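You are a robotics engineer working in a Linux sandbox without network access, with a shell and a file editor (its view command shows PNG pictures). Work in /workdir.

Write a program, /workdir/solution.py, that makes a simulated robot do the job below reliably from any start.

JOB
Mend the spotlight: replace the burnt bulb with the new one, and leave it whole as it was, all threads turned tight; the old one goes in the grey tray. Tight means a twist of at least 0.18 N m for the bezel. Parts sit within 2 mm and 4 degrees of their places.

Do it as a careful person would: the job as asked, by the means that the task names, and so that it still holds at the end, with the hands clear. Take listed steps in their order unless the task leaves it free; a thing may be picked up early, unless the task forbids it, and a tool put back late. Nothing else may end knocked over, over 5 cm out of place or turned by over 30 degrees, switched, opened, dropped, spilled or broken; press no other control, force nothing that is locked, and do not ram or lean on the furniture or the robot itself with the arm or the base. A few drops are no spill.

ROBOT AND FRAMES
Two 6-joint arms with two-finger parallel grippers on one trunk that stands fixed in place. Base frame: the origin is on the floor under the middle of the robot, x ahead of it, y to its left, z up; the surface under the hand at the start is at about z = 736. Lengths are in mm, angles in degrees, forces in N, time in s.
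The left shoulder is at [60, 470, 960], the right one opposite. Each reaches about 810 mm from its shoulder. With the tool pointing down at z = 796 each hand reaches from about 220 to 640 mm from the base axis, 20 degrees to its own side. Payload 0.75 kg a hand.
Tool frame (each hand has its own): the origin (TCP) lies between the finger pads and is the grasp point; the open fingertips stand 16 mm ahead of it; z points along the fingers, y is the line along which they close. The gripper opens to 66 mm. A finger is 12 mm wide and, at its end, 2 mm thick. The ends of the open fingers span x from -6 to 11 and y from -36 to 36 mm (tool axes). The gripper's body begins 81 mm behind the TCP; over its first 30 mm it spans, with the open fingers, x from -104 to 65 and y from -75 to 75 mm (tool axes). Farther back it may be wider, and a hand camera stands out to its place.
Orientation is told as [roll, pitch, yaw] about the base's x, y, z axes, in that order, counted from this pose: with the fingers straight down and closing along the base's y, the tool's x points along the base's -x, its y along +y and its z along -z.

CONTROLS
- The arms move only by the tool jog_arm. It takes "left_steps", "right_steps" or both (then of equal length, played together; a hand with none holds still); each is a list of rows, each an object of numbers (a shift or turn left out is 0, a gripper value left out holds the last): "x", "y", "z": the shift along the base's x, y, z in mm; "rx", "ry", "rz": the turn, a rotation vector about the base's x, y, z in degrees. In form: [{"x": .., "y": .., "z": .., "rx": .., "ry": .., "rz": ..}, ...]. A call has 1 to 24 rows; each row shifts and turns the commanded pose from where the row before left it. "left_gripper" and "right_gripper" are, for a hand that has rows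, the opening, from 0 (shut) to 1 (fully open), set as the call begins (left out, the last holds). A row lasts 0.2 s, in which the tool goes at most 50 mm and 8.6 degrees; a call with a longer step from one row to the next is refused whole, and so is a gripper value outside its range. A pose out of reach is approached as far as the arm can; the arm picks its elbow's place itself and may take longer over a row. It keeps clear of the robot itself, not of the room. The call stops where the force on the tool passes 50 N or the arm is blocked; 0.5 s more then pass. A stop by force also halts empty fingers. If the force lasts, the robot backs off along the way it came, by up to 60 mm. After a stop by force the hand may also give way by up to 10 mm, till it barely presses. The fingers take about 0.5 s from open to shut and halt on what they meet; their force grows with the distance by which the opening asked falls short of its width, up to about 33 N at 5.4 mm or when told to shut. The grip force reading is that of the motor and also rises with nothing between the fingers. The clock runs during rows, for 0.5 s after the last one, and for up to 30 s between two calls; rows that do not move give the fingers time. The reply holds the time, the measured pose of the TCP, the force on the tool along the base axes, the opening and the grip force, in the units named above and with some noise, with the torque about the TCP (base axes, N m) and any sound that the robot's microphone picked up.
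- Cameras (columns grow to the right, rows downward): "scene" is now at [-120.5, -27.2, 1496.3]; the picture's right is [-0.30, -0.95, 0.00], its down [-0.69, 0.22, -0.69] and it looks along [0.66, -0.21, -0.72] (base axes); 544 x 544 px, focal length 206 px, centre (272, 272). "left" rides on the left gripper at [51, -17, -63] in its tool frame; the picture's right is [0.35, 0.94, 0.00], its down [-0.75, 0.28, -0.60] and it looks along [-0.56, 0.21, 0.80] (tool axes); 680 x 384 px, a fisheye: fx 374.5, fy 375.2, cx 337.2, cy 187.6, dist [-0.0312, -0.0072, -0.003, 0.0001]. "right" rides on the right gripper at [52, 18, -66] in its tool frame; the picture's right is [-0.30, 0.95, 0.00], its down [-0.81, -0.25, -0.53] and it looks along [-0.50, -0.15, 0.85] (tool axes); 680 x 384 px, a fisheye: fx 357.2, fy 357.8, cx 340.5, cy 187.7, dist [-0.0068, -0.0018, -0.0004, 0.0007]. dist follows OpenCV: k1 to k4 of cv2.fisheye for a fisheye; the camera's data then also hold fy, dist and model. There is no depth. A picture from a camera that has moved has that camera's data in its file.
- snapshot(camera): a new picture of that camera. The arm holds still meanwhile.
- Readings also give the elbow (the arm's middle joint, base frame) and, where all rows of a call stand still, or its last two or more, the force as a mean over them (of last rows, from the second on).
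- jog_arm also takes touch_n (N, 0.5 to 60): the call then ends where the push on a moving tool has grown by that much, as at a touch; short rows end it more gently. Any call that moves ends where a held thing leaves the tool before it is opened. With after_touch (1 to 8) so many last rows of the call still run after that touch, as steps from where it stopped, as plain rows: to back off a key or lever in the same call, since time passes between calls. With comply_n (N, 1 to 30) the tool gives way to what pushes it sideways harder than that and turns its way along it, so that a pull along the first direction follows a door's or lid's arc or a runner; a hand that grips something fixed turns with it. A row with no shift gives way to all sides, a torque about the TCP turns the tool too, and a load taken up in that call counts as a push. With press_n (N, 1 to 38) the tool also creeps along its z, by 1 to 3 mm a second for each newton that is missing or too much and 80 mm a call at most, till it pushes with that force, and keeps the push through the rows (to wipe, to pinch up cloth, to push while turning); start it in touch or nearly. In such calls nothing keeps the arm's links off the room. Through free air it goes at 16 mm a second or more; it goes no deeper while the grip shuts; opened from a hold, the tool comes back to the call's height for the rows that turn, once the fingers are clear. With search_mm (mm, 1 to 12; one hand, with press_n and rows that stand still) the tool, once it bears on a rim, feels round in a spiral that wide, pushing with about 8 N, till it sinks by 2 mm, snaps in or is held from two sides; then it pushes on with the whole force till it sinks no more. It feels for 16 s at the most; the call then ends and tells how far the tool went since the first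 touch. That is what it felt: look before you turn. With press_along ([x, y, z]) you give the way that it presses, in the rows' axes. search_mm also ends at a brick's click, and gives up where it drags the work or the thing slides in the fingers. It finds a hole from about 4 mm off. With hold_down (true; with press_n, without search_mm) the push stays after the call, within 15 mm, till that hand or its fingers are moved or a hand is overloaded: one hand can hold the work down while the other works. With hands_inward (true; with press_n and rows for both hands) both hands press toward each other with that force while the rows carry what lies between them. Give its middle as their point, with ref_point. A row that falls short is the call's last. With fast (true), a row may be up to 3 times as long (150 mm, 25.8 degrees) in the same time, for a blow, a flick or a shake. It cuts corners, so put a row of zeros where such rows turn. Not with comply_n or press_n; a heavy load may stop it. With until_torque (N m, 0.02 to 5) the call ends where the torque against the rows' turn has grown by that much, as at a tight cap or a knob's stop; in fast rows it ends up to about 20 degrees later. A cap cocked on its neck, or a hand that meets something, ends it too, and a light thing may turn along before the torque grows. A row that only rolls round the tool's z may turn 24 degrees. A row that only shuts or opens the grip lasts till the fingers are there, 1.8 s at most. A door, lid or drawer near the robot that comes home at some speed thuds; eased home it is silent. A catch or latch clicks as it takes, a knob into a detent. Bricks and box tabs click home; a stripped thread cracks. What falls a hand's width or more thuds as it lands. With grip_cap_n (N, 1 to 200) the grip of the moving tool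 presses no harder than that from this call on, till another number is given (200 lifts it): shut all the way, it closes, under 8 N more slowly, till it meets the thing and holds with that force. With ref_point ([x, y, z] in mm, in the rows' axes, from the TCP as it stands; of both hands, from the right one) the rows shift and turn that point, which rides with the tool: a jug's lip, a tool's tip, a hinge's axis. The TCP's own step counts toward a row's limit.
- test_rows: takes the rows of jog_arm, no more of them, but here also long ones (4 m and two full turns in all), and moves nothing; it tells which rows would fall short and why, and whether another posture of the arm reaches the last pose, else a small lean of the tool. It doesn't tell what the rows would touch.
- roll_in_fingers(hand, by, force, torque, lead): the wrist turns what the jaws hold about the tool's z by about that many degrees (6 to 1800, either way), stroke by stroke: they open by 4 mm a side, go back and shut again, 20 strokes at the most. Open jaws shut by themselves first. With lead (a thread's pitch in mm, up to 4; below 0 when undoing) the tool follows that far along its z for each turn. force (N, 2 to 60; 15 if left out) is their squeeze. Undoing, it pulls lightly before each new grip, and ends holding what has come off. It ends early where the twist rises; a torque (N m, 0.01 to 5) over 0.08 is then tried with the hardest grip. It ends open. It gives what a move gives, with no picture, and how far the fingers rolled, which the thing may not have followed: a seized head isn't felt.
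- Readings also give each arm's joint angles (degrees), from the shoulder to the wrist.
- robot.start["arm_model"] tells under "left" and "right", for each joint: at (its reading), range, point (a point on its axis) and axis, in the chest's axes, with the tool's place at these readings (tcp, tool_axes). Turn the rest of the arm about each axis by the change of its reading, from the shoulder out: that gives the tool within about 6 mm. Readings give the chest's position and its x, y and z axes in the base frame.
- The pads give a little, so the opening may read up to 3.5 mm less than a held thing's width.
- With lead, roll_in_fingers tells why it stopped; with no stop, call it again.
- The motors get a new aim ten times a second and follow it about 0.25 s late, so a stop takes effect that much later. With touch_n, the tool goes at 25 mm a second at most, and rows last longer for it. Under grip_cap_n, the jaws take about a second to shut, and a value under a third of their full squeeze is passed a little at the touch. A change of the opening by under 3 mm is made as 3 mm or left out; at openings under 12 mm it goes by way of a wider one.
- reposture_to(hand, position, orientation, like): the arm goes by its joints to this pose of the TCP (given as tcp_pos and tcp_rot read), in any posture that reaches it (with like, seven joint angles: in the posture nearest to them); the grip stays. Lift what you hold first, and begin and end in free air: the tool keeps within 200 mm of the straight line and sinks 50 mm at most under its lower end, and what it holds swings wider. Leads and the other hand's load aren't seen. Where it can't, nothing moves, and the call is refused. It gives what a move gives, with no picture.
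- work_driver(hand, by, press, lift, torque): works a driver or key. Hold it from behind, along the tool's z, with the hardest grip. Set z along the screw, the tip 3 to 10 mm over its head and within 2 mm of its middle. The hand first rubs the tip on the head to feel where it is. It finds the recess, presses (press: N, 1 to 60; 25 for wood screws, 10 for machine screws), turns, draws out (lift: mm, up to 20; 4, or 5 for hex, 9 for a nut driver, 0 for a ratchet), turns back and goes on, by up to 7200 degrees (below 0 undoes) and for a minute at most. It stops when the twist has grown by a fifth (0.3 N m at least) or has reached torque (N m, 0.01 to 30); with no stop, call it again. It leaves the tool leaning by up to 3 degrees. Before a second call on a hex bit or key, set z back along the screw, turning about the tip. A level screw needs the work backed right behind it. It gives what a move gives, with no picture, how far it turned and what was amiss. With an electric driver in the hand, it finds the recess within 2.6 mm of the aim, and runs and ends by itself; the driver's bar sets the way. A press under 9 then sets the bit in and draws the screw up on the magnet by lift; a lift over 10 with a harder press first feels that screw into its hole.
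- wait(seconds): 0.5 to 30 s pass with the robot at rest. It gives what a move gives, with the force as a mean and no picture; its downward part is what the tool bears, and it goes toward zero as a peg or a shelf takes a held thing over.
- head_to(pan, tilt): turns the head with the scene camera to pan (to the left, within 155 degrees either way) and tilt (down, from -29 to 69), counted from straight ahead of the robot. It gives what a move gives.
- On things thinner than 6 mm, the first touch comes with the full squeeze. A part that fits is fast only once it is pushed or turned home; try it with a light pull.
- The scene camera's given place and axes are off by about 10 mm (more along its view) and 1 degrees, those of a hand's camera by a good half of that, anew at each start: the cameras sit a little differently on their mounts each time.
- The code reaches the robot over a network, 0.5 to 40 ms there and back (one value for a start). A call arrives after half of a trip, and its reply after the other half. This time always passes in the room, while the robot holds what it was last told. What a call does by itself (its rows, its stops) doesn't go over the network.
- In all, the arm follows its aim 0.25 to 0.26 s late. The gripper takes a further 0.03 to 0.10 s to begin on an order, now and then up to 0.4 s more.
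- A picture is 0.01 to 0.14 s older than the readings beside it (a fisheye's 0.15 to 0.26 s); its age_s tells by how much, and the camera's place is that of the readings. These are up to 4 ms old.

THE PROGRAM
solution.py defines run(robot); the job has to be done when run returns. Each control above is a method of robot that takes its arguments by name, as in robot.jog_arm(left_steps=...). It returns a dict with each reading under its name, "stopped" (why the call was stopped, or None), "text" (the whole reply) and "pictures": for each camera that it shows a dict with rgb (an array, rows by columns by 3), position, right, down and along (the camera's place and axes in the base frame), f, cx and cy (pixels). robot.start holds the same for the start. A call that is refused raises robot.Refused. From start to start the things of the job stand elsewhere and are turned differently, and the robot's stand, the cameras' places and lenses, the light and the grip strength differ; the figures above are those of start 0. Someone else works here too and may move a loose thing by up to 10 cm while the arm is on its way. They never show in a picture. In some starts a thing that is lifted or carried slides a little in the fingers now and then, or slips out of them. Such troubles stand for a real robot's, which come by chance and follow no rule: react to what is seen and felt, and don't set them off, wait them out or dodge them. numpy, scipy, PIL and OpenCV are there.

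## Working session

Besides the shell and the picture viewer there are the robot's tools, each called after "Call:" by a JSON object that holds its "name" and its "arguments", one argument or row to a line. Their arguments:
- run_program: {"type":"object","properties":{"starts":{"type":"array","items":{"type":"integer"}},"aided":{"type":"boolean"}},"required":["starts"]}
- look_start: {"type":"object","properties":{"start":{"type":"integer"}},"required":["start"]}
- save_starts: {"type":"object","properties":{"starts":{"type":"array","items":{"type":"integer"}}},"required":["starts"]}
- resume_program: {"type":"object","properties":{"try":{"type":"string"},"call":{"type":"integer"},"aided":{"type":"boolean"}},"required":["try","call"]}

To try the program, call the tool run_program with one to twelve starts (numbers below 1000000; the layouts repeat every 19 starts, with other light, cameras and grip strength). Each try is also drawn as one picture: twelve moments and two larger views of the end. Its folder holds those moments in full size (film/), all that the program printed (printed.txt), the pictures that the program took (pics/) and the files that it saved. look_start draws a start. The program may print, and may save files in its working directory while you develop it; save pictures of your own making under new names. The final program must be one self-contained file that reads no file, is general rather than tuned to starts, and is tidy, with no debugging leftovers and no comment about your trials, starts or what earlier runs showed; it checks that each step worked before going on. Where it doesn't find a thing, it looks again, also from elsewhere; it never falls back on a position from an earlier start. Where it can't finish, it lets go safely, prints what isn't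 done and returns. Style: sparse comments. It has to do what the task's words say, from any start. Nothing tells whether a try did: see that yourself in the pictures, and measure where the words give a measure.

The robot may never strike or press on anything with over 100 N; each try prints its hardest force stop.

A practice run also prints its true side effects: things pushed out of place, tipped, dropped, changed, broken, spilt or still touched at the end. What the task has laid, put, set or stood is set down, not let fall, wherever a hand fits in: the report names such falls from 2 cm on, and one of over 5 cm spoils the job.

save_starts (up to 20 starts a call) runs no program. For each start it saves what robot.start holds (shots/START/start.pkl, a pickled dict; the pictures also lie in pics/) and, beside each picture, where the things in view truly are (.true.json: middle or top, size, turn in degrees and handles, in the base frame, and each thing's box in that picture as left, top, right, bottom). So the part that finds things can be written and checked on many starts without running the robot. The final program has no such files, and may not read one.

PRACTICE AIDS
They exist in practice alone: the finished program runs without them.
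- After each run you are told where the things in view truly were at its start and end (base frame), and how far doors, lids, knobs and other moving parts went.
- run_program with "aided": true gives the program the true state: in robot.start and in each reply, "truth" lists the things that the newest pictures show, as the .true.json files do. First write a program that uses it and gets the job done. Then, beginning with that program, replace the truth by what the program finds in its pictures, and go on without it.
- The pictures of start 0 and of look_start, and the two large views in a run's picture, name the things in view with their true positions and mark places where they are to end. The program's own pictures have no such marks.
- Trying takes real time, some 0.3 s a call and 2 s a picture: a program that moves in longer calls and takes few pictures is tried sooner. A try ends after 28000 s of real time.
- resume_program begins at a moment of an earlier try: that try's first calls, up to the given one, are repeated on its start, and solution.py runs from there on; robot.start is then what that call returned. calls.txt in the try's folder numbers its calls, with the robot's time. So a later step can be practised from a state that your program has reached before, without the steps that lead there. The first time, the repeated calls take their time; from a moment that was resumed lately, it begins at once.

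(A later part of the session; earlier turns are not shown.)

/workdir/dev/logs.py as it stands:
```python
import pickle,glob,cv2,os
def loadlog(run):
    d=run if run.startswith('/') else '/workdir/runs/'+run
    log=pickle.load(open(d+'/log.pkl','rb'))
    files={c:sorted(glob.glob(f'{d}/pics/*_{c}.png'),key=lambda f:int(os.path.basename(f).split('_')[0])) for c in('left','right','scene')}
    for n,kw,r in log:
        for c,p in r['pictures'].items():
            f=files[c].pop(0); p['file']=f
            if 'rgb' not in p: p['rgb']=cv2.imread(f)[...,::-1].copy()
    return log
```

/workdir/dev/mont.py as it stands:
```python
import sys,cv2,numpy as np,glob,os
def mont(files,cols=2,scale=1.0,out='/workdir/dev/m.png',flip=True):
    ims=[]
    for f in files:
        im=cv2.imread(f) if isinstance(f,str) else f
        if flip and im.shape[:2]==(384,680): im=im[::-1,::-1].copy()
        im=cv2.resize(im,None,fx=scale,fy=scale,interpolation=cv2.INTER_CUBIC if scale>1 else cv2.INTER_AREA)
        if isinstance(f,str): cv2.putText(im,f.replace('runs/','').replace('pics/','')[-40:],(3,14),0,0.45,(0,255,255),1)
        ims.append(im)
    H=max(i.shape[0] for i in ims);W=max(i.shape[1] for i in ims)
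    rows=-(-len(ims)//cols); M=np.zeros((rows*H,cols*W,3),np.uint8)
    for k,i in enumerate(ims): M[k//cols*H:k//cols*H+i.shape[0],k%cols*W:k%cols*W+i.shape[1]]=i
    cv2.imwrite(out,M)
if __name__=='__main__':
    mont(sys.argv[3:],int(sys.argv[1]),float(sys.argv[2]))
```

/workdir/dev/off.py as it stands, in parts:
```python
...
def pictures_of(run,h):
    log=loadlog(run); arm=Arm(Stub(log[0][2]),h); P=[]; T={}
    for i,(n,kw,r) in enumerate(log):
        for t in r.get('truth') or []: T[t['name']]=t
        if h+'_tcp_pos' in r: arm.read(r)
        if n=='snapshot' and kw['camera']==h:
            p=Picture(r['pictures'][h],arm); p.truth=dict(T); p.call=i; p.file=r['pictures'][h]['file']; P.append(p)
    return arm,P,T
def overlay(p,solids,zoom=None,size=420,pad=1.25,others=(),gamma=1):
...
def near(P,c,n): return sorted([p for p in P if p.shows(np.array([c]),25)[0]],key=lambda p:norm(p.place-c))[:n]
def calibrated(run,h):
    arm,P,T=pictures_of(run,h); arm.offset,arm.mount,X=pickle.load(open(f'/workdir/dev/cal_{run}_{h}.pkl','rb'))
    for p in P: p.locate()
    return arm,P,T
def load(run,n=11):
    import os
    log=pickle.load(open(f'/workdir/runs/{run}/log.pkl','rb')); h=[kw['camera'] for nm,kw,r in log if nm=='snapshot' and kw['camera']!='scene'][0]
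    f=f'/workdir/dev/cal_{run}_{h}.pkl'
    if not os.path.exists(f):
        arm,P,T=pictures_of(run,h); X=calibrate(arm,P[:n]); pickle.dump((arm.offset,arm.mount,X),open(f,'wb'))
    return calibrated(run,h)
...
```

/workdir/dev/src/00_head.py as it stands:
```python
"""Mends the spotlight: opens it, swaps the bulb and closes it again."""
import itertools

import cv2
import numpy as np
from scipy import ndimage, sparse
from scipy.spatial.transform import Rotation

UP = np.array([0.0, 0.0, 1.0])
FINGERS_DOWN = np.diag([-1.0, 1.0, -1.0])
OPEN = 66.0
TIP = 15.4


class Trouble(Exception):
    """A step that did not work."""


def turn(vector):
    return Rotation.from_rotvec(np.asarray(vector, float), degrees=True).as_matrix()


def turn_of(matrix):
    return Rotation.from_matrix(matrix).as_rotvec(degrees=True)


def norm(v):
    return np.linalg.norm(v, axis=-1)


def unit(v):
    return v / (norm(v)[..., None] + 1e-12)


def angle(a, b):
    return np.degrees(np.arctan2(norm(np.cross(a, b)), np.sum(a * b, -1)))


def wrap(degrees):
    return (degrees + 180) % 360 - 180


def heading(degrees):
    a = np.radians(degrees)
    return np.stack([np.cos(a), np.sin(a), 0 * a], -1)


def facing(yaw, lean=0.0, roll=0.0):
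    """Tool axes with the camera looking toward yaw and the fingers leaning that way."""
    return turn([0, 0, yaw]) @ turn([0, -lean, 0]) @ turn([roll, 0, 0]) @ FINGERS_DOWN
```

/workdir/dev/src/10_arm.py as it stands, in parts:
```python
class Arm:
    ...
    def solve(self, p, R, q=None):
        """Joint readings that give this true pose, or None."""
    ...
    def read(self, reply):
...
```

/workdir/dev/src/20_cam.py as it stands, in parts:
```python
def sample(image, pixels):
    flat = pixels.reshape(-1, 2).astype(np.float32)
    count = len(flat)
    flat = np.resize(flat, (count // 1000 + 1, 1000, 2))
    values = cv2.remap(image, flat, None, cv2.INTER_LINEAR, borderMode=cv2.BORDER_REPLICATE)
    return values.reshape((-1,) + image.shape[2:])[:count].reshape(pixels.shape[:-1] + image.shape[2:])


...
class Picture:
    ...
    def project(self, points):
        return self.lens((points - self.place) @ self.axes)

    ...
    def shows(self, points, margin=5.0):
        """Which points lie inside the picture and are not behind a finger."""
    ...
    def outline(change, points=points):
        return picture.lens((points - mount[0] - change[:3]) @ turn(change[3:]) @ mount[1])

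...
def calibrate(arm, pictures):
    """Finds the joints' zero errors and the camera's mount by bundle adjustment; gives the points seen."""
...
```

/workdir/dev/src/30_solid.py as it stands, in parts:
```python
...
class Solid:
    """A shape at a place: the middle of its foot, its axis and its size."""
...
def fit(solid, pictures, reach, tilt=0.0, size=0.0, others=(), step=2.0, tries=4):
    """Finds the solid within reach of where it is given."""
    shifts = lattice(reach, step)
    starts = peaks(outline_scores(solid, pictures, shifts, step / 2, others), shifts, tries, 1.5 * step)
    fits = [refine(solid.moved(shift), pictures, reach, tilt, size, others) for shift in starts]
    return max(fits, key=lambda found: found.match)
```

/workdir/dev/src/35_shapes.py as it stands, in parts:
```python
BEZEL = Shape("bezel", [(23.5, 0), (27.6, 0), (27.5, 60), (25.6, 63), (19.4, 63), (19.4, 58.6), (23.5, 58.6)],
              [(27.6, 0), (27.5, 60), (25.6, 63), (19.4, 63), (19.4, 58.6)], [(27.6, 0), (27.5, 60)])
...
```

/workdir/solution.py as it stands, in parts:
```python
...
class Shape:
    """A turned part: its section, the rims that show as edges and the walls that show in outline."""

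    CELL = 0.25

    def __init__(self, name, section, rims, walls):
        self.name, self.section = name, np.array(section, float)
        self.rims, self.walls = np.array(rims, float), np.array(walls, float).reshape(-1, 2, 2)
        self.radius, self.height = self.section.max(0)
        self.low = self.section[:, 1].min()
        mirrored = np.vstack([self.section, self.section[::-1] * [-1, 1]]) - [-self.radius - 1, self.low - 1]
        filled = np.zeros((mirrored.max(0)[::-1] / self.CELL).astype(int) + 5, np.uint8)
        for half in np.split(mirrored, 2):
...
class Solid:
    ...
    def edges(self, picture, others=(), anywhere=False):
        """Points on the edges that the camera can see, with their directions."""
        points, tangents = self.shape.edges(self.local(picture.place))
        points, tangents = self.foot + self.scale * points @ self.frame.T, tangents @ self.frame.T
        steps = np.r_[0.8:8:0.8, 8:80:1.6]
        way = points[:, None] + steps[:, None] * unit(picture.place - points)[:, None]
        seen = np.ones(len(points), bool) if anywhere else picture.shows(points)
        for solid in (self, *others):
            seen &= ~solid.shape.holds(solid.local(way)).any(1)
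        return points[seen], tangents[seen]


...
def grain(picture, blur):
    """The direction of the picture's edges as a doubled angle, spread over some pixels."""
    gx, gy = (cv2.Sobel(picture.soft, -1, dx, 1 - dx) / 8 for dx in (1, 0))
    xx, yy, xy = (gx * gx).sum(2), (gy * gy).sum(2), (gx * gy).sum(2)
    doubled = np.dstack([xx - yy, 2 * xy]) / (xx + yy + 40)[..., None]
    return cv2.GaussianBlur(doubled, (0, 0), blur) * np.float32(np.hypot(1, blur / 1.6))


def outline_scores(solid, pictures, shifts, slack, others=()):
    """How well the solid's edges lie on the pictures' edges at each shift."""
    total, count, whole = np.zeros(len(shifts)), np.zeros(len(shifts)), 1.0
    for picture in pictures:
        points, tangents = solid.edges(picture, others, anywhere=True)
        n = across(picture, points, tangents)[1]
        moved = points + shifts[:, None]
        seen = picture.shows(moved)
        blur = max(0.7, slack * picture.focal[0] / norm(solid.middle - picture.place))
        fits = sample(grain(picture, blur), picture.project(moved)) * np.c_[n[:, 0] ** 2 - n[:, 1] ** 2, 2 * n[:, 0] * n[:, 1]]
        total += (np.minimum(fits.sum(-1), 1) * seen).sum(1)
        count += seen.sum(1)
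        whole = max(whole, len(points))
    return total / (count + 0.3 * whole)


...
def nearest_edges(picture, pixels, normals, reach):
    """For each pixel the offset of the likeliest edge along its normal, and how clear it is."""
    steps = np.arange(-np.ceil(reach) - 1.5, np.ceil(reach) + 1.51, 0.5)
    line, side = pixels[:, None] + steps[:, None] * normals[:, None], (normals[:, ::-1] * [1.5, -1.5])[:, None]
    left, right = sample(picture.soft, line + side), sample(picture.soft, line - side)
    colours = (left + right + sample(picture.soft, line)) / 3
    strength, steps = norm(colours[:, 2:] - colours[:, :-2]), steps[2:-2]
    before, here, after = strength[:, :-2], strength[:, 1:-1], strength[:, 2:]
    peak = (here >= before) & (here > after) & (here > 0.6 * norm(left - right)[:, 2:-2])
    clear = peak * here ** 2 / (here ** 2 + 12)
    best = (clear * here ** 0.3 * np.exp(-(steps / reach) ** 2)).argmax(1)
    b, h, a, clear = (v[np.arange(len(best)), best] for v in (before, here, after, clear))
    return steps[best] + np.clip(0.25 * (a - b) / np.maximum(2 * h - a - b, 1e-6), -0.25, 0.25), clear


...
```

```bash
cd /workdir/dev; cat >> off.py <<'E'
def runof(s): return ('016' if s<10 else '017')+f'_start{s}'
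def foot_of(t): return np.r_[t['centre'][:2],t['foot_top_z'][0]]
def survey_of(s,h):
    arm,P,T=calibrated(runof(s),h); X=pickle.load(open(f'/workdir/dev/cal_{runof(s)}_{h}.pkl','rb'))[2]; f,k=pickle.load(open(f'/workdir/dev/bez_{s}_{h}.pkl','rb'))
    return arm,P,T,X,Solid(BEZEL,f,k)
def pmap(f,items):
    import multiprocessing as mp
    cv2.setNumThreads(1)
    with mp.Pool(2) as pool: return pool.map(f,items,1)
E
cat > t6.py <<'E'
import off
from off import *
def job(a):
    s,h=a; run=runof(s); arm,P,T=pictures_of(run,h); out=[]; off.dbg=lambda *a: out.append(a); t0=time.time()
    try: X=calibrate(arm,P)
    except Trouble as e: return f'{s} {h} FAIL {e} {out}'
    pickle.dump((arm.offset,arm.mount,X),open(f'cal_{run}_{h}.pkl','wb')); t1=time.time()
    f=foot_of(T['bezel']); b=fit(Solid(BEZEL,f,1.),P,(30,30,12),size=.05,step=3); pickle.dump((b.foot,b.scale),open(f'bez_{s}_{h}.pkl','wb'))
    return f"{s} {h[0]} {len(P)} off {np.round(arm.offset[1:],1)} mnt {np.round(out[1][1][6:9],1)} f {out[0][3]:.1f} n {out[1][5]:.0f} e {out[1][6]:.2f} | {np.round(b.foot-f,1)} k {b.scale/T['lamp body']['size'][0]*97:.3f} m {b.match:.2f} t {t1-t0:.0f} {time.time()-t1:.0f}"
print('\n'.join(pmap(job,[(s,h) for s in range(19) for h in ('left','right')])))
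E
OMP_NUM_THREADS=1 OPENBLAS_NUM_THREADS=1 python3 t6.py
```

```text
0 l 11 off [-0.3  0.2 -1.7 -0.   0.2] mnt [ 4.6 -2.1  7.1] f 0.2 n 2097 e 0.31 | [2.9 5.4 2.8] k 0.999 m 0.84 t 3 4
0 r 11 off [-0.2 -0.2 -0.7 -2.5  2.7] mnt [-1.8  0.4 -2.2] f 0.4 n 1839 e 0.31 | [12.3 -1.4  1.9] k 1.003 m 0.83 t 3 4
1 l 11 off [ 0.4 -0.  -2.   1.  -0.5] mnt [ 2.5 -0.4  4.1] f 0.3 n 1549 e 0.32 | [-0.7  6.6 -1.4] k 1.001 m 0.85 t 3 5
1 r 11 off [-0.1 -0.3 -4.5 -1.2 -0.7] mnt [-1.5 -2.4  6.9] f 0.3 n 2078 e 0.33 | [ 17.5 -12.4   5.7] k 1.002 m 0.84 t 3 4
2 l 11 off [-0.1  0.2 -0.4  1.5  1.5] mnt [ 0.  -1.6  9.7] f 0.3 n 1828 e 0.30 | [-5.7  1.6 -0.1] k 1.000 m 0.81 t 2 4
2 r 11 off [ 0.6 -0.5  3.4 -1.8  2.2] mnt [ 6.7 -1.4  2.7] f 0.3 n 1287 e 0.31 | [-5.9 11.1 -6.7] k 1.000 m 0.82 t 3 4
3 l 11 off [ 0.1 -0.2 -4.6  2.4 -0.2] mnt [-2.6  4.9  4.3] f 0.3 n 1856 e 0.37 | [ 3.9 11.8  2.8] k 0.993 m 0.82 t 2 4
3 r 11 off [-0.  -0.   0.3  1.7  0.3] mnt [ 5.4  2.4 -7.8] f 0.5 n 1649 e 0.31 | [-7.2  0.  -0.2] k 0.995 m 0.85 t 3 4
4 l 11 off [-0.   0.1  1.6  1.2 -0.1] mnt [-0.2 -2.  -9.3] f 0.4 n 1810 e 0.29 | [-9.5 -3.5 -1.9] k 0.992 m 0.80 t 3 4
4 r 11 off [ 0.2 -0.3 -4.6 -1.4 -3.1] mnt [ 1.2  2.6 -5.2] f 0.6 n 2031 e 0.30 | [ 14.1 -12.    1.4] k 1.000 m 0.81 t 3 4
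5 l 11 off [ 0.8 -0.4  0.5 -0.5 -2.6] mnt [-3.1  0.9  2.3] f 0.3 n 2151 e 0.28 | [ 0.6 -0.3 -4.1] k 0.998 m 0.85 t 3 4
5 r 11 off [ 0.6 -0.3  1.6  0.3 -0.2] mnt [-8.7  2.6  1.2] f 0.2 n 1861 e 0.33 | [-4.6  4.9 -3.3] k 1.001 m 0.84 t 3 4
6 l 11 off [ 0.7 -1.   0.  -1.1 -4.2] mnt [-1.8 -6.6 11.1] f 0.3 n 1991 e 0.32 | [ 7.5 -0.4 -0.4] k 1.001 m 0.84 t 3 4
6 r 11 off [-0.1 -0.3 -3.2 -0.5  2.3] mnt [-2.4 -3.2  4.6] f 0.2 n 1601 e 0.33 | [10.1 -8.9  4.8] k 1.001 m 0.85 t 3 4
7 l 11 off [ 0.5  1.   0.2 -0.5  1.2] mnt [ 1.9 -2.1 -0.4] f 0.3 n 1613 e 0.32 | [-5.3 -0.5 -7.8] k 0.993 m 0.78 t 3 4
7 r 11 off [ 0.2 -0.9  1.4  0.1  1.4] mnt [-5.6 -0.3 10.1] f 0.3 n 1694 e 0.30 | [-0.4  4.8  2.5] k 0.997 m 0.87 t 3 4
8 l 11 off [ 0.2 -0.4 -1.1 -1.6 -2.1] mnt [ 2.1 -5.6 -7.4] f 0.5 n 1943 e 0.31 | [ 9.5  3.5 -0.1] k 0.992 m 0.83 t 3 4
8 r 11 off [ 0.5  0.1  2.8 -1.5  4.5] mnt [ 5.3  2.4 -4.3] f 0.5 n 1831 e 0.29 | [-4.5  7.7 -5.5] k 0.994 m 0.84 t 3 4
9 l 11 off [-0.  -0.1 -0.7  0.6 -0.9] mnt [ 3.9 -6.5 -6.8] f 0.3 n 2096 e 0.30 | [0.  2.3 1.5] k 0.993 m 0.86 t 3 4
9 r 11 off [-0.3 -0.2 -1.6 -0.9 -4.6] mnt [ 7.9  6.1 -2.3] f 0.2 n 1557 e 0.33 | [ 7.7 -4.5  3.3] k 0.997 m 0.86 t 3 4
10 l 11 off [ 0.1 -0.3  1.  -2.8  2.1] mnt [ 0.7 -4.2 -7.1] f 0.5 n 1748 e 0.37 | [ 9.8 -4.   1.3] k 0.996 m 0.80 t 2 4
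10 r 11 off [ 0.3 -0.3 -4.6  1.  -0.9] mnt [ 8.3  1.6 -1.9] f 0.4 n 1750 e 0.36 | [ 10.4 -13.8   1.6] k 0.996 m 0.82 t 3 4
11 l 11 off [-0.5  0.1  1.2  0.2  1.6] mnt [-0.5  5.8 -0.7] f 0.4 n 2113 e 0.34 | [-3.6 -3.8  2.1] k 0.993 m 0.82 t 2 4
11 r 11 off [ 0.1 -0.5 -0.5 -0.2 -1.7] mnt [-0.8 -1.  -7.4] f 0.3 n 1529 e 0.29 | [ 4.6 -1.4  1.5] k 0.995 m 0.83 t 3 4
12 l 11 off [ 0.1 -0.1 -3.8  1.8 -1.7] mnt [-3.3  4.2 -8.4] f 0.4 n 2190 e 0.32 | [ 4.1 10.9  2.1] k 0.998 m 0.84 t 2 4
12 r 11 off [-0.2 -0.4  2.6  0.9  0.5] mnt [ 1.8 -1.2 -3.6] f 0.3 n 1290 e 0.32 | [-7.   7.9  2.1] k 0.999 m 0.87 t 3 4
13 l 11 off [-0.3  0.5  1.3 -1.2  3.4] mnt [ 0.8  0.8 -1.5] f 0.5 n 1614 e 0.28 | [-1.9 -3.7 -0.9] k 0.994 m 0.84 t 2 4
13 r 11 off [ 0.6 -0.2 -2.4  0.6  0.1] mnt [ 3.   8.4 -4.2] f 0.3 n 1711 e 0.32 | [ 3.1 -7.2 -2.7] k 0.994 m 0.84 t 3 4
14 l 11 off [-0.2  0.  -0.5 -2.8  2.1] mnt [ 5.8 -5.5 -1.4] f 0.2 n 1815 e 0.33 | [10.4  1.4  1.2] k 1.003 m 0.86 t 3 4
14 r 11 off [ 0.2 -0.3  2.8 -0.2 -1.7] mnt [ 1.3 -2.7 -0.5] f 0.4 n 1525 e 0.29 | [-6.9  8.1 -2.5] k 1.004 m 0.84 t 3 4
15 l 11 off [ 0.7 -0.2 -2.  -1.1  3.8] mnt [-4.  -5.4  0.1] f 0.3 n 1636 e 0.37 | [ 7.6  5.6 -2.6] k 0.991 m 0.84 t 3 4
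15 r 11 off [-0.  -0.3 -0.5  0.6  2.6] mnt [  4.2   0.  -10.4] f 0.3 n 1442 e 0.34 | [ 0.6 -1.6  2.7] k 0.990 m 0.87 t 3 4
16 l 11 off [ 0.6 -0.4  2.2  1.3 -0.1] mnt [ 0.1  3.6 -1.9] f 0.5 n 982 e 0.33 | [-6.9 -7.2 -2.6] k 0.993 m 0.83 t 3 4
16 r 11 off [-0.2  0.1  2.2  0.3 -1.8] mnt [4.  5.9 5.7] f 0.3 n 1362 e 0.36 | [-9.   6.5 -3.1] k 0.997 m 0.83 t 3 4
17 l 11 off [-0.5 -0.1  3.3  0.7 -0.3] mnt [-5.7 -1.4  3.6] f 0.3 n 1418 e 0.30 | [-7.1 -9.1  3.3] k 1.001 m 0.84 t 3 4
17 r 11 off [-0.1  0.2 -5.1 -2.6  1.5] mnt [ 3.8 -0.  -3.5] f 0.4 n 1547 e 0.31 | [ 22.9 -14.2   3.1] k 1.003 m 0.86 t 2 4
18 l 11 off [ 0.7 -0.  -1.9  1.6 -0.8] mnt [-1.   3.3 -2.4] f 0.4 n 1789 e 0.27 | [-1.5  4.8 -3.9] k 0.997 m 0.83 t 3 4
18 r 11 off [-0.6 -0.  -0.7 -0.9  0.3] mnt [-4.4  3.3  2.6] f 0.3 n 1333 e 0.33 | [ 5.3 -2.5  5.4] k 0.998 m 0.81 t 3 4
```

```bash
cd /workdir/dev; cat > src/30_solid.py <<'E'


class Shape:
    """A turned part: its section, the rims that show as edges and the walls that show in outline.

    Flats draw it out into a box with round corners.
    """

    CELL = 0.25

    def __init__(self, section, rims, walls=(), flats=(0, 0)):
        self.section, self.flats = np.array(section, float), np.r_[flats, 0.0]
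        self.rims, self.walls = np.array(rims, float), np.array(walls, float).reshape(-1, 2, 2)
        self.radius, self.height = self.section.max(0)
        mirrored = np.vstack([self.section, self.section[::-1] * [-1, 1]]) + [self.radius + 1, 1]
        filled = np.zeros((mirrored.max(0)[::-1] / self.CELL).astype(int) + 5, np.uint8)
        for half in np.split(mirrored, 2):
            cv2.fillPoly(filled, [np.round(half / self.CELL).astype(np.int32)], 1)
        self.filled = cv2.erode(filled, np.ones((5, 5), np.uint8)) > 0
        self.rim_edges = np.hstack([self.ring(*rim) for rim in self.rims])
        sides = zip(self.section, np.roll(self.section, 1, 0))
        self.skin = np.vstack([self.ring(*at)[0] for a, b in sides for at in np.linspace(a, b, int(norm(a - b) / 8) + 1, endpoint=False)])

    def ring(self, radius, z):
        out = heading(np.arange(0.5, 361))
        line = max(radius, 0.1) * out + np.sign(out) * self.flats + z * UP
        run = np.r_[0, np.cumsum(norm(np.diff(line, axis=0)))]
        at = np.linspace(0, run[-1], int(12 + run[-1] / 4), endpoint=False)
        index = np.searchsorted(run, at, "right") - 1
        tangents = unit(line[index + 1] - line[index])
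        return line[index] + (at - run[index])[:, None] * tangents, tangents

    def holds(self, points):
        out = norm(np.maximum(np.abs(points[..., :2]) - self.flats[:2], 0))
        row = np.clip((points[..., 2] + 1) / self.CELL + 0.5, 0, len(self.filled) - 1)
        column = np.minimum((out + self.radius + 1) / self.CELL + 0.5, self.filled.shape[1] - 1)
        return self.filled[row.astype(int), column.astype(int)]

    def edges(self, eye):
        edges = [self.rim_edges]
        for (r0, z0), (r1, z1) in self.walls:
            grazing = (r0 + (eye[2] - z0) * (r1 - r0) / (z1 - z0)) / (norm(eye[:2]) + 1e-9)
            count = int(abs(z1 - z0) / 3) + 1
            for side in (-1, 1) if abs(grazing) < 0.9 else ():
                out = heading(bearing_of(eye) + side * np.degrees(np.arccos(grazing)))
                along = (r1 - r0) * out + (z1 - z0) * UP
                points = r0 * out + z0 * UP + (np.arange(count)[:, None] + 0.5) / count * along
                edges.append((points, np.tile(unit(along), (count, 1))))
        return np.hstack(edges)


class Solid:
    """A shape at a place: the middle of its foot, its size and its axes."""

    def __init__(self, shape, foot, scale, frame=LEVEL):
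        self.shape, self.foot, self.scale, self.frame = shape, np.array(foot, float), scale, frame
        self.radius, self.height, self.axis = shape.radius * scale, shape.height * scale, frame[:, 2]
        self.middle, self.tilt = self.at(shape.height / 2), angle(self.axis, UP)
        self.bulk = np.hypot(self.radius + scale * norm(shape.flats), self.height / 2)
        self.match = 0.0

    def at(self, level):
        return self.foot + level * self.scale * self.axis

    def moved(self, shift, R=LEVEL):
        return Solid(self.shape, shift + R @ self.foot, self.scale, R @ self.frame)

    def turned(self, R):
        return self.moved(self.middle - R @ self.middle, R)

    def seen_from(self, p, R):
        return self.moved(-R.T @ p, R.T)

    def local(self, points):
        return (points - self.foot) @ self.frame / self.scale

    def skin(self):
        return self.foot + self.scale * self.shape.skin @ self.frame.T

    def distance(self, points):
        """From the upright hull of the shape; below zero inside it."""
        local = self.local(points)
        beyond = np.abs(local[..., :2]) - self.shape.flats[:2]
        out = norm(np.maximum(beyond, 0)) + np.minimum(beyond.max(-1), 0) - self.shape.radius
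        return self.scale * np.maximum(out, np.abs(local[..., 2] - self.shape.height / 2) - self.shape.height / 2)

    def edges(self, picture, others=(), anywhere=False):
        """Points on the edges that the camera can see, with their directions."""
        points, tangents = self.shape.edges(self.local(picture.place))
        points, tangents = self.foot + self.scale * points @ self.frame.T, tangents @ self.frame.T
        steps, toward = np.r_[0.8:8:0.8, 8:70:1.6, 70:160:5], unit(picture.place - self.middle)
        way = points[:, None] + steps[:, None] * unit(picture.place - points)[:, None]
        seen = np.ones(len(points), bool) if anywhere else picture.shows(points)
        for solid in (self, *others):
            if norm(np.cross(solid.middle - self.middle, toward)) < solid.bulk + self.bulk:
                seen[seen] = ~solid.shape.holds(solid.local(way[seen])).any(1)
        return points[seen], tangents[seen]


def across(picture, points, tangents):
    pixels = picture.project(points)
    return pixels, unit(picture.project(points + 0.1 * tangents) - pixels)[..., ::-1] * [1, -1]


@functools.lru_cache(32)
def grain(picture, blur):
    """The direction of the picture's edges as a doubled angle, spread over some pixels."""
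    gx, gy = (cv2.Sobel(picture.soft, -1, dx, 1 - dx) / 8 for dx in (1, 0))
    xx, yy, xy = (gx * gx).sum(2), (gy * gy).sum(2), (gx * gy).sum(2)
    doubled = np.dstack([xx - yy, 2 * xy]) / (xx + yy + 40)[..., None]
    return cv2.GaussianBlur(doubled, (0, 0), blur) * np.float32(np.hypot(1, blur / 1.6))


def outline_scores(solid, pictures, shifts, slack, others):
    """How well the solid's edges lie on the pictures' edges at each shift."""
    total, count, whole = np.zeros(len(shifts)), np.zeros(len(shifts)), 1.0
    for picture in pictures:
        points, tangents = solid.edges(picture, others, anywhere=True)
        n = across(picture, points, tangents)[1]
        moved = points + shifts[:, None]
        seen = picture.shows(moved)
        blur = max(0.7, round(2 * slack * picture.focal[0] / norm(solid.middle - picture.place)) / 2)
        fits = sample(grain(picture, blur), picture.project(moved)) * np.c_[n[:, 0] ** 2 - n[:, 1] ** 2, 2 * n[:, 0] * n[:, 1]]
        total += (np.minimum(fits.sum(-1), 1) * seen).sum(1)
        count += seen.sum(1)
        whole = max(whole, len(points))
    return total / (count + 0.3 * whole)


def peaks(scores, places, count, apart):
    """The indices of the best scores whose places lie apart."""
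    scores, best = scores.astype(float), []
    while len(best) < count and np.isfinite(scores.max()):
        best.append(scores.argmax())
        scores[norm(places - places[best[-1]]) < apart] = -np.inf
    return best


def lattice(reach, step):
    return step * np.array(list(itertools.product(*[np.arange(-int(r / step), int(r / step) + 1) for r in reach])), float)


def nearest_edges(picture, pixels, normals, reach):
    """For each pixel the offset of the likeliest edge along its normal, and how clear it is."""
    steps = np.arange(-np.ceil(reach) - 1.5, np.ceil(reach) + 1.51, 0.5)
    line, side = pixels[:, None] + steps[:, None] * normals[:, None], (normals[:, ::-1] * [1.5, -1.5])[:, None]
    left, right = sample(picture.soft, line + side), sample(picture.soft, line - side)
    colours = (left + right + sample(picture.soft, line)) / 3
    strength, steps = norm(colours[:, 2:] - colours[:, :-2]), steps[2:-2]
    before, here, after = strength[:, :-2], strength[:, 1:-1], strength[:, 2:]
    peak = (here >= before) & (here > after) & (here > 0.6 * norm(left - right)[:, 2:-2])
    clear = peak * here ** 2 / (here ** 2 + 12)
    best = (clear * here ** 0.3 * np.exp(-(steps / reach) ** 2)).argmax(1)
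    b, h, a, clear = (v[np.arange(len(best)), best] for v in (before, here, after, clear))
    return steps[best] + np.clip(0.25 * (a - b) / np.maximum(2 * h - a - b, 1e-6), -0.25, 0.25), clear


def refine(solid, pictures, shift, swing=(0, 0, 0), size=0.0, others=(), slack=2.5):
    """Pulls the solid onto the pictures' edges; shift, swing and size tell how freely."""
    spread = np.r_[shift, swing, size] + 1e-5
    done = np.zeros(7)
    for reach in slack * np.array([1, 1, 0.7, 0.7, 0.5, 0.35, 0.25, 0.25]):
        H, g, hits, count = np.diag(spread ** -2), -done / spread ** 2, 0.0, 0
        for picture in pictures:
            points, tangents = solid.edges(picture, others)
            if len(points) < 5:
                continue
            pixels, normals = across(picture, points, tangents)
            span = max(2.0, reach * picture.focal[0] / norm(solid.middle - picture.place))
            off, clear = nearest_edges(picture, pixels, normals, span)
            slope = np.array([np.sum((picture.project(points + d) - pixels) * normals, 1) for d in 0.1 * np.eye(3)]).T * 10
            lever = points - solid.middle
            J = np.c_[slope, np.radians(np.cross(lever, slope)), np.sum((points - solid.foot) * slope, 1)]
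            weight = clear / (1 + (off / (0.6 * span)) ** 2) ** 2 / span ** 2
            H, g = H + J.T * weight @ J, g + J.T * weight @ off
            hits, count = hits + np.sum(clear * np.exp(-(off / (0.8 * span)) ** 2)), count + len(points)
        step = np.linalg.solve(H, g)
        done += step
        solid = Solid(solid.shape, solid.foot + step[:3], solid.scale * (1 + step[6]), solid.frame).turned(turn(step[3:6]))
    solid.match = hits / (count + 8)
    return solid


def fit(guesses, pictures, reach, swing=(0, 0, 0), size=0.0, others=(), step=2.0, tries=4):
    """Finds a solid within reach of one of the guesses."""
    shifts, starts = lattice(reach, step), []
    for guess in guesses:
        scores = outline_scores(guess, pictures, shifts, step / 2, others)
        starts += [(scores[i], guess.moved(shifts[i])) for i in peaks(scores, shifts, tries, 1.5 * step)]
    starts.sort(key=lambda start: -start[0])
    fits = [refine(start, pictures, reach, swing, size, others) for _, start in starts[:tries]]
    return max(fits, key=lambda found: found.match)
E
cat > src/35_shapes.py <<'E'


BEZEL = Shape([(23.5, 0), (27.6, 0), (27.5, 60), (25.6, 63), (19.4, 63), (19.4, 58.6), (23.5, 58.6)],
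              [(27.6, 0), (27.5, 60), (25.6, 63), (19.4, 63), (19.4, 58.6)], [(27.6, 0), (27.5, 60)])
BULB = Shape([(0, 0), (10.5, 0), (11.9, 1.3), (11.9, 20.2), (9.9, 22.2), (0, 22.2)],
             [(11.9, 1.3), (11.9, 20.2), (9.9, 22.2)], [(11.9, 1.3), (11.9, 20.2)])
REFLECTOR = Shape([(13, 0), (16, 0), (16, 7), (21.6, 21), (21.6, 32), (19.0, 32), (19.0, 24), (5, 8), (13, 6)],
                  [(16, 0), (21.6, 32), (19.0, 32), (21.6, 39.4)], [(16, 0), (16, 7), (16, 7), (21.6, 21), (21.6, 21), (21.6, 39.4)])
NECK = Shape([(0, 0), (23, 0), (23, 8), (21.7, 9.4), (13.9, 9.4), (12.6, 7.8), (12.6, 1.5), (0, 1.5)],
             [(23, 0), (21.7, 9.4), (13.9, 9.4), (12.6, 7.8), (12.6, 1.5)])
BODY = Shape([(0, 0), (6, 0), (6, 35), (3, 37.9), (0, 37.9)], [(6, 35)], flats=(34, 19))
BOARD = Shape([(0, 0), (1, 0), (1, 20), (0, 20)], [(1, 0), (1, 20)], flats=(61, 42))
TRAY = Shape([(0, 0), (10, 0), (10, 25), (7.3, 25), (7.3, 4), (0, 4)], [(10, 0), (10, 25), (7.3, 25), (7.3, 4)], flats=(40, 33))
E
python3 - <<'E'
import re
s=open('src/00_head.py').read()
s=s.replace("import itertools\n","import functools\nimport itertools\n").replace("FINGERS_DOWN =","LEVEL = np.eye(3)\nFINGERS_DOWN =")
s=s.replace('''def facing(''','''def bearing_of(v):
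    return np.degrees(np.arctan2(v[1], v[0]))


def facing(''')
open('src/00_head.py','w').write(s)
E
cat > t7.py <<'E'
from off import *
ims=[]
for s in (0,5,14):
    arm,P,T,X,b=survey_of(s,'left'); d=b.foot-foot_of(T['bezel']); k=b.scale
    t=T['scrap tray']; print(t['size'],T['lamp body']['size'],T['lamp body']['foot_top_z'],t['foot_top_z'],T['new bulb']['size'])
    table=foot_of(t)[2]+d[2]; F=turn([0,0,T['lamp body']['yaw']])
    body=Solid(BODY,np.r_[b.foot[:2],table],k,F); board=Solid(BOARD,body.foot,k,F)
    tr=Solid(TRAY,foot_of(t)+d,t['size'][0]/100,turn([0,0,t['yaw']])); Q=near(P,tr.middle,6)
    f=refine(tr,Q,(3,3,1),(0,0,3),others=[b,body,board]); print(f.foot-tr.foot,f.match)
    ims+=[overlay(Q[0],f,others=[b,body,board]),overlay(Q[3],f,others=[b,body,board])]
    Q=near(P,b.middle,8); ims+=[overlay(Q[0],[board,body],others=[b]),overlay(Q[6],[board,body],others=[b])]
mont(ims,4)
E
python3 t7.py
```

```text
[103.0, 80.0, 24.0] [104.0, 54.0, 43.0] [745.0, 788.0] [736.0, 760.0] [26.0, 26.0, 27.0]
[ 1.3   0.03 -1.95] 0.40989563498311227
[106.0, 88.0, 25.0] [90.0, 47.0, 37.0] [743.0, 780.0] [736.0, 761.0] [22.0, 22.0, 23.0]
[ 1.06 -1.01 -3.1 ] 0.5533125892148291Traceback (most recent call last):
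  File "/workdir/dev/t7.py", line 10, in <module>
    ims+=[overlay(Q[0],f,others=[b,body,board]),overlay(Q[3],f,others=[b,body,board])]
                                                        ~^^^
IndexError: list index out of range
```

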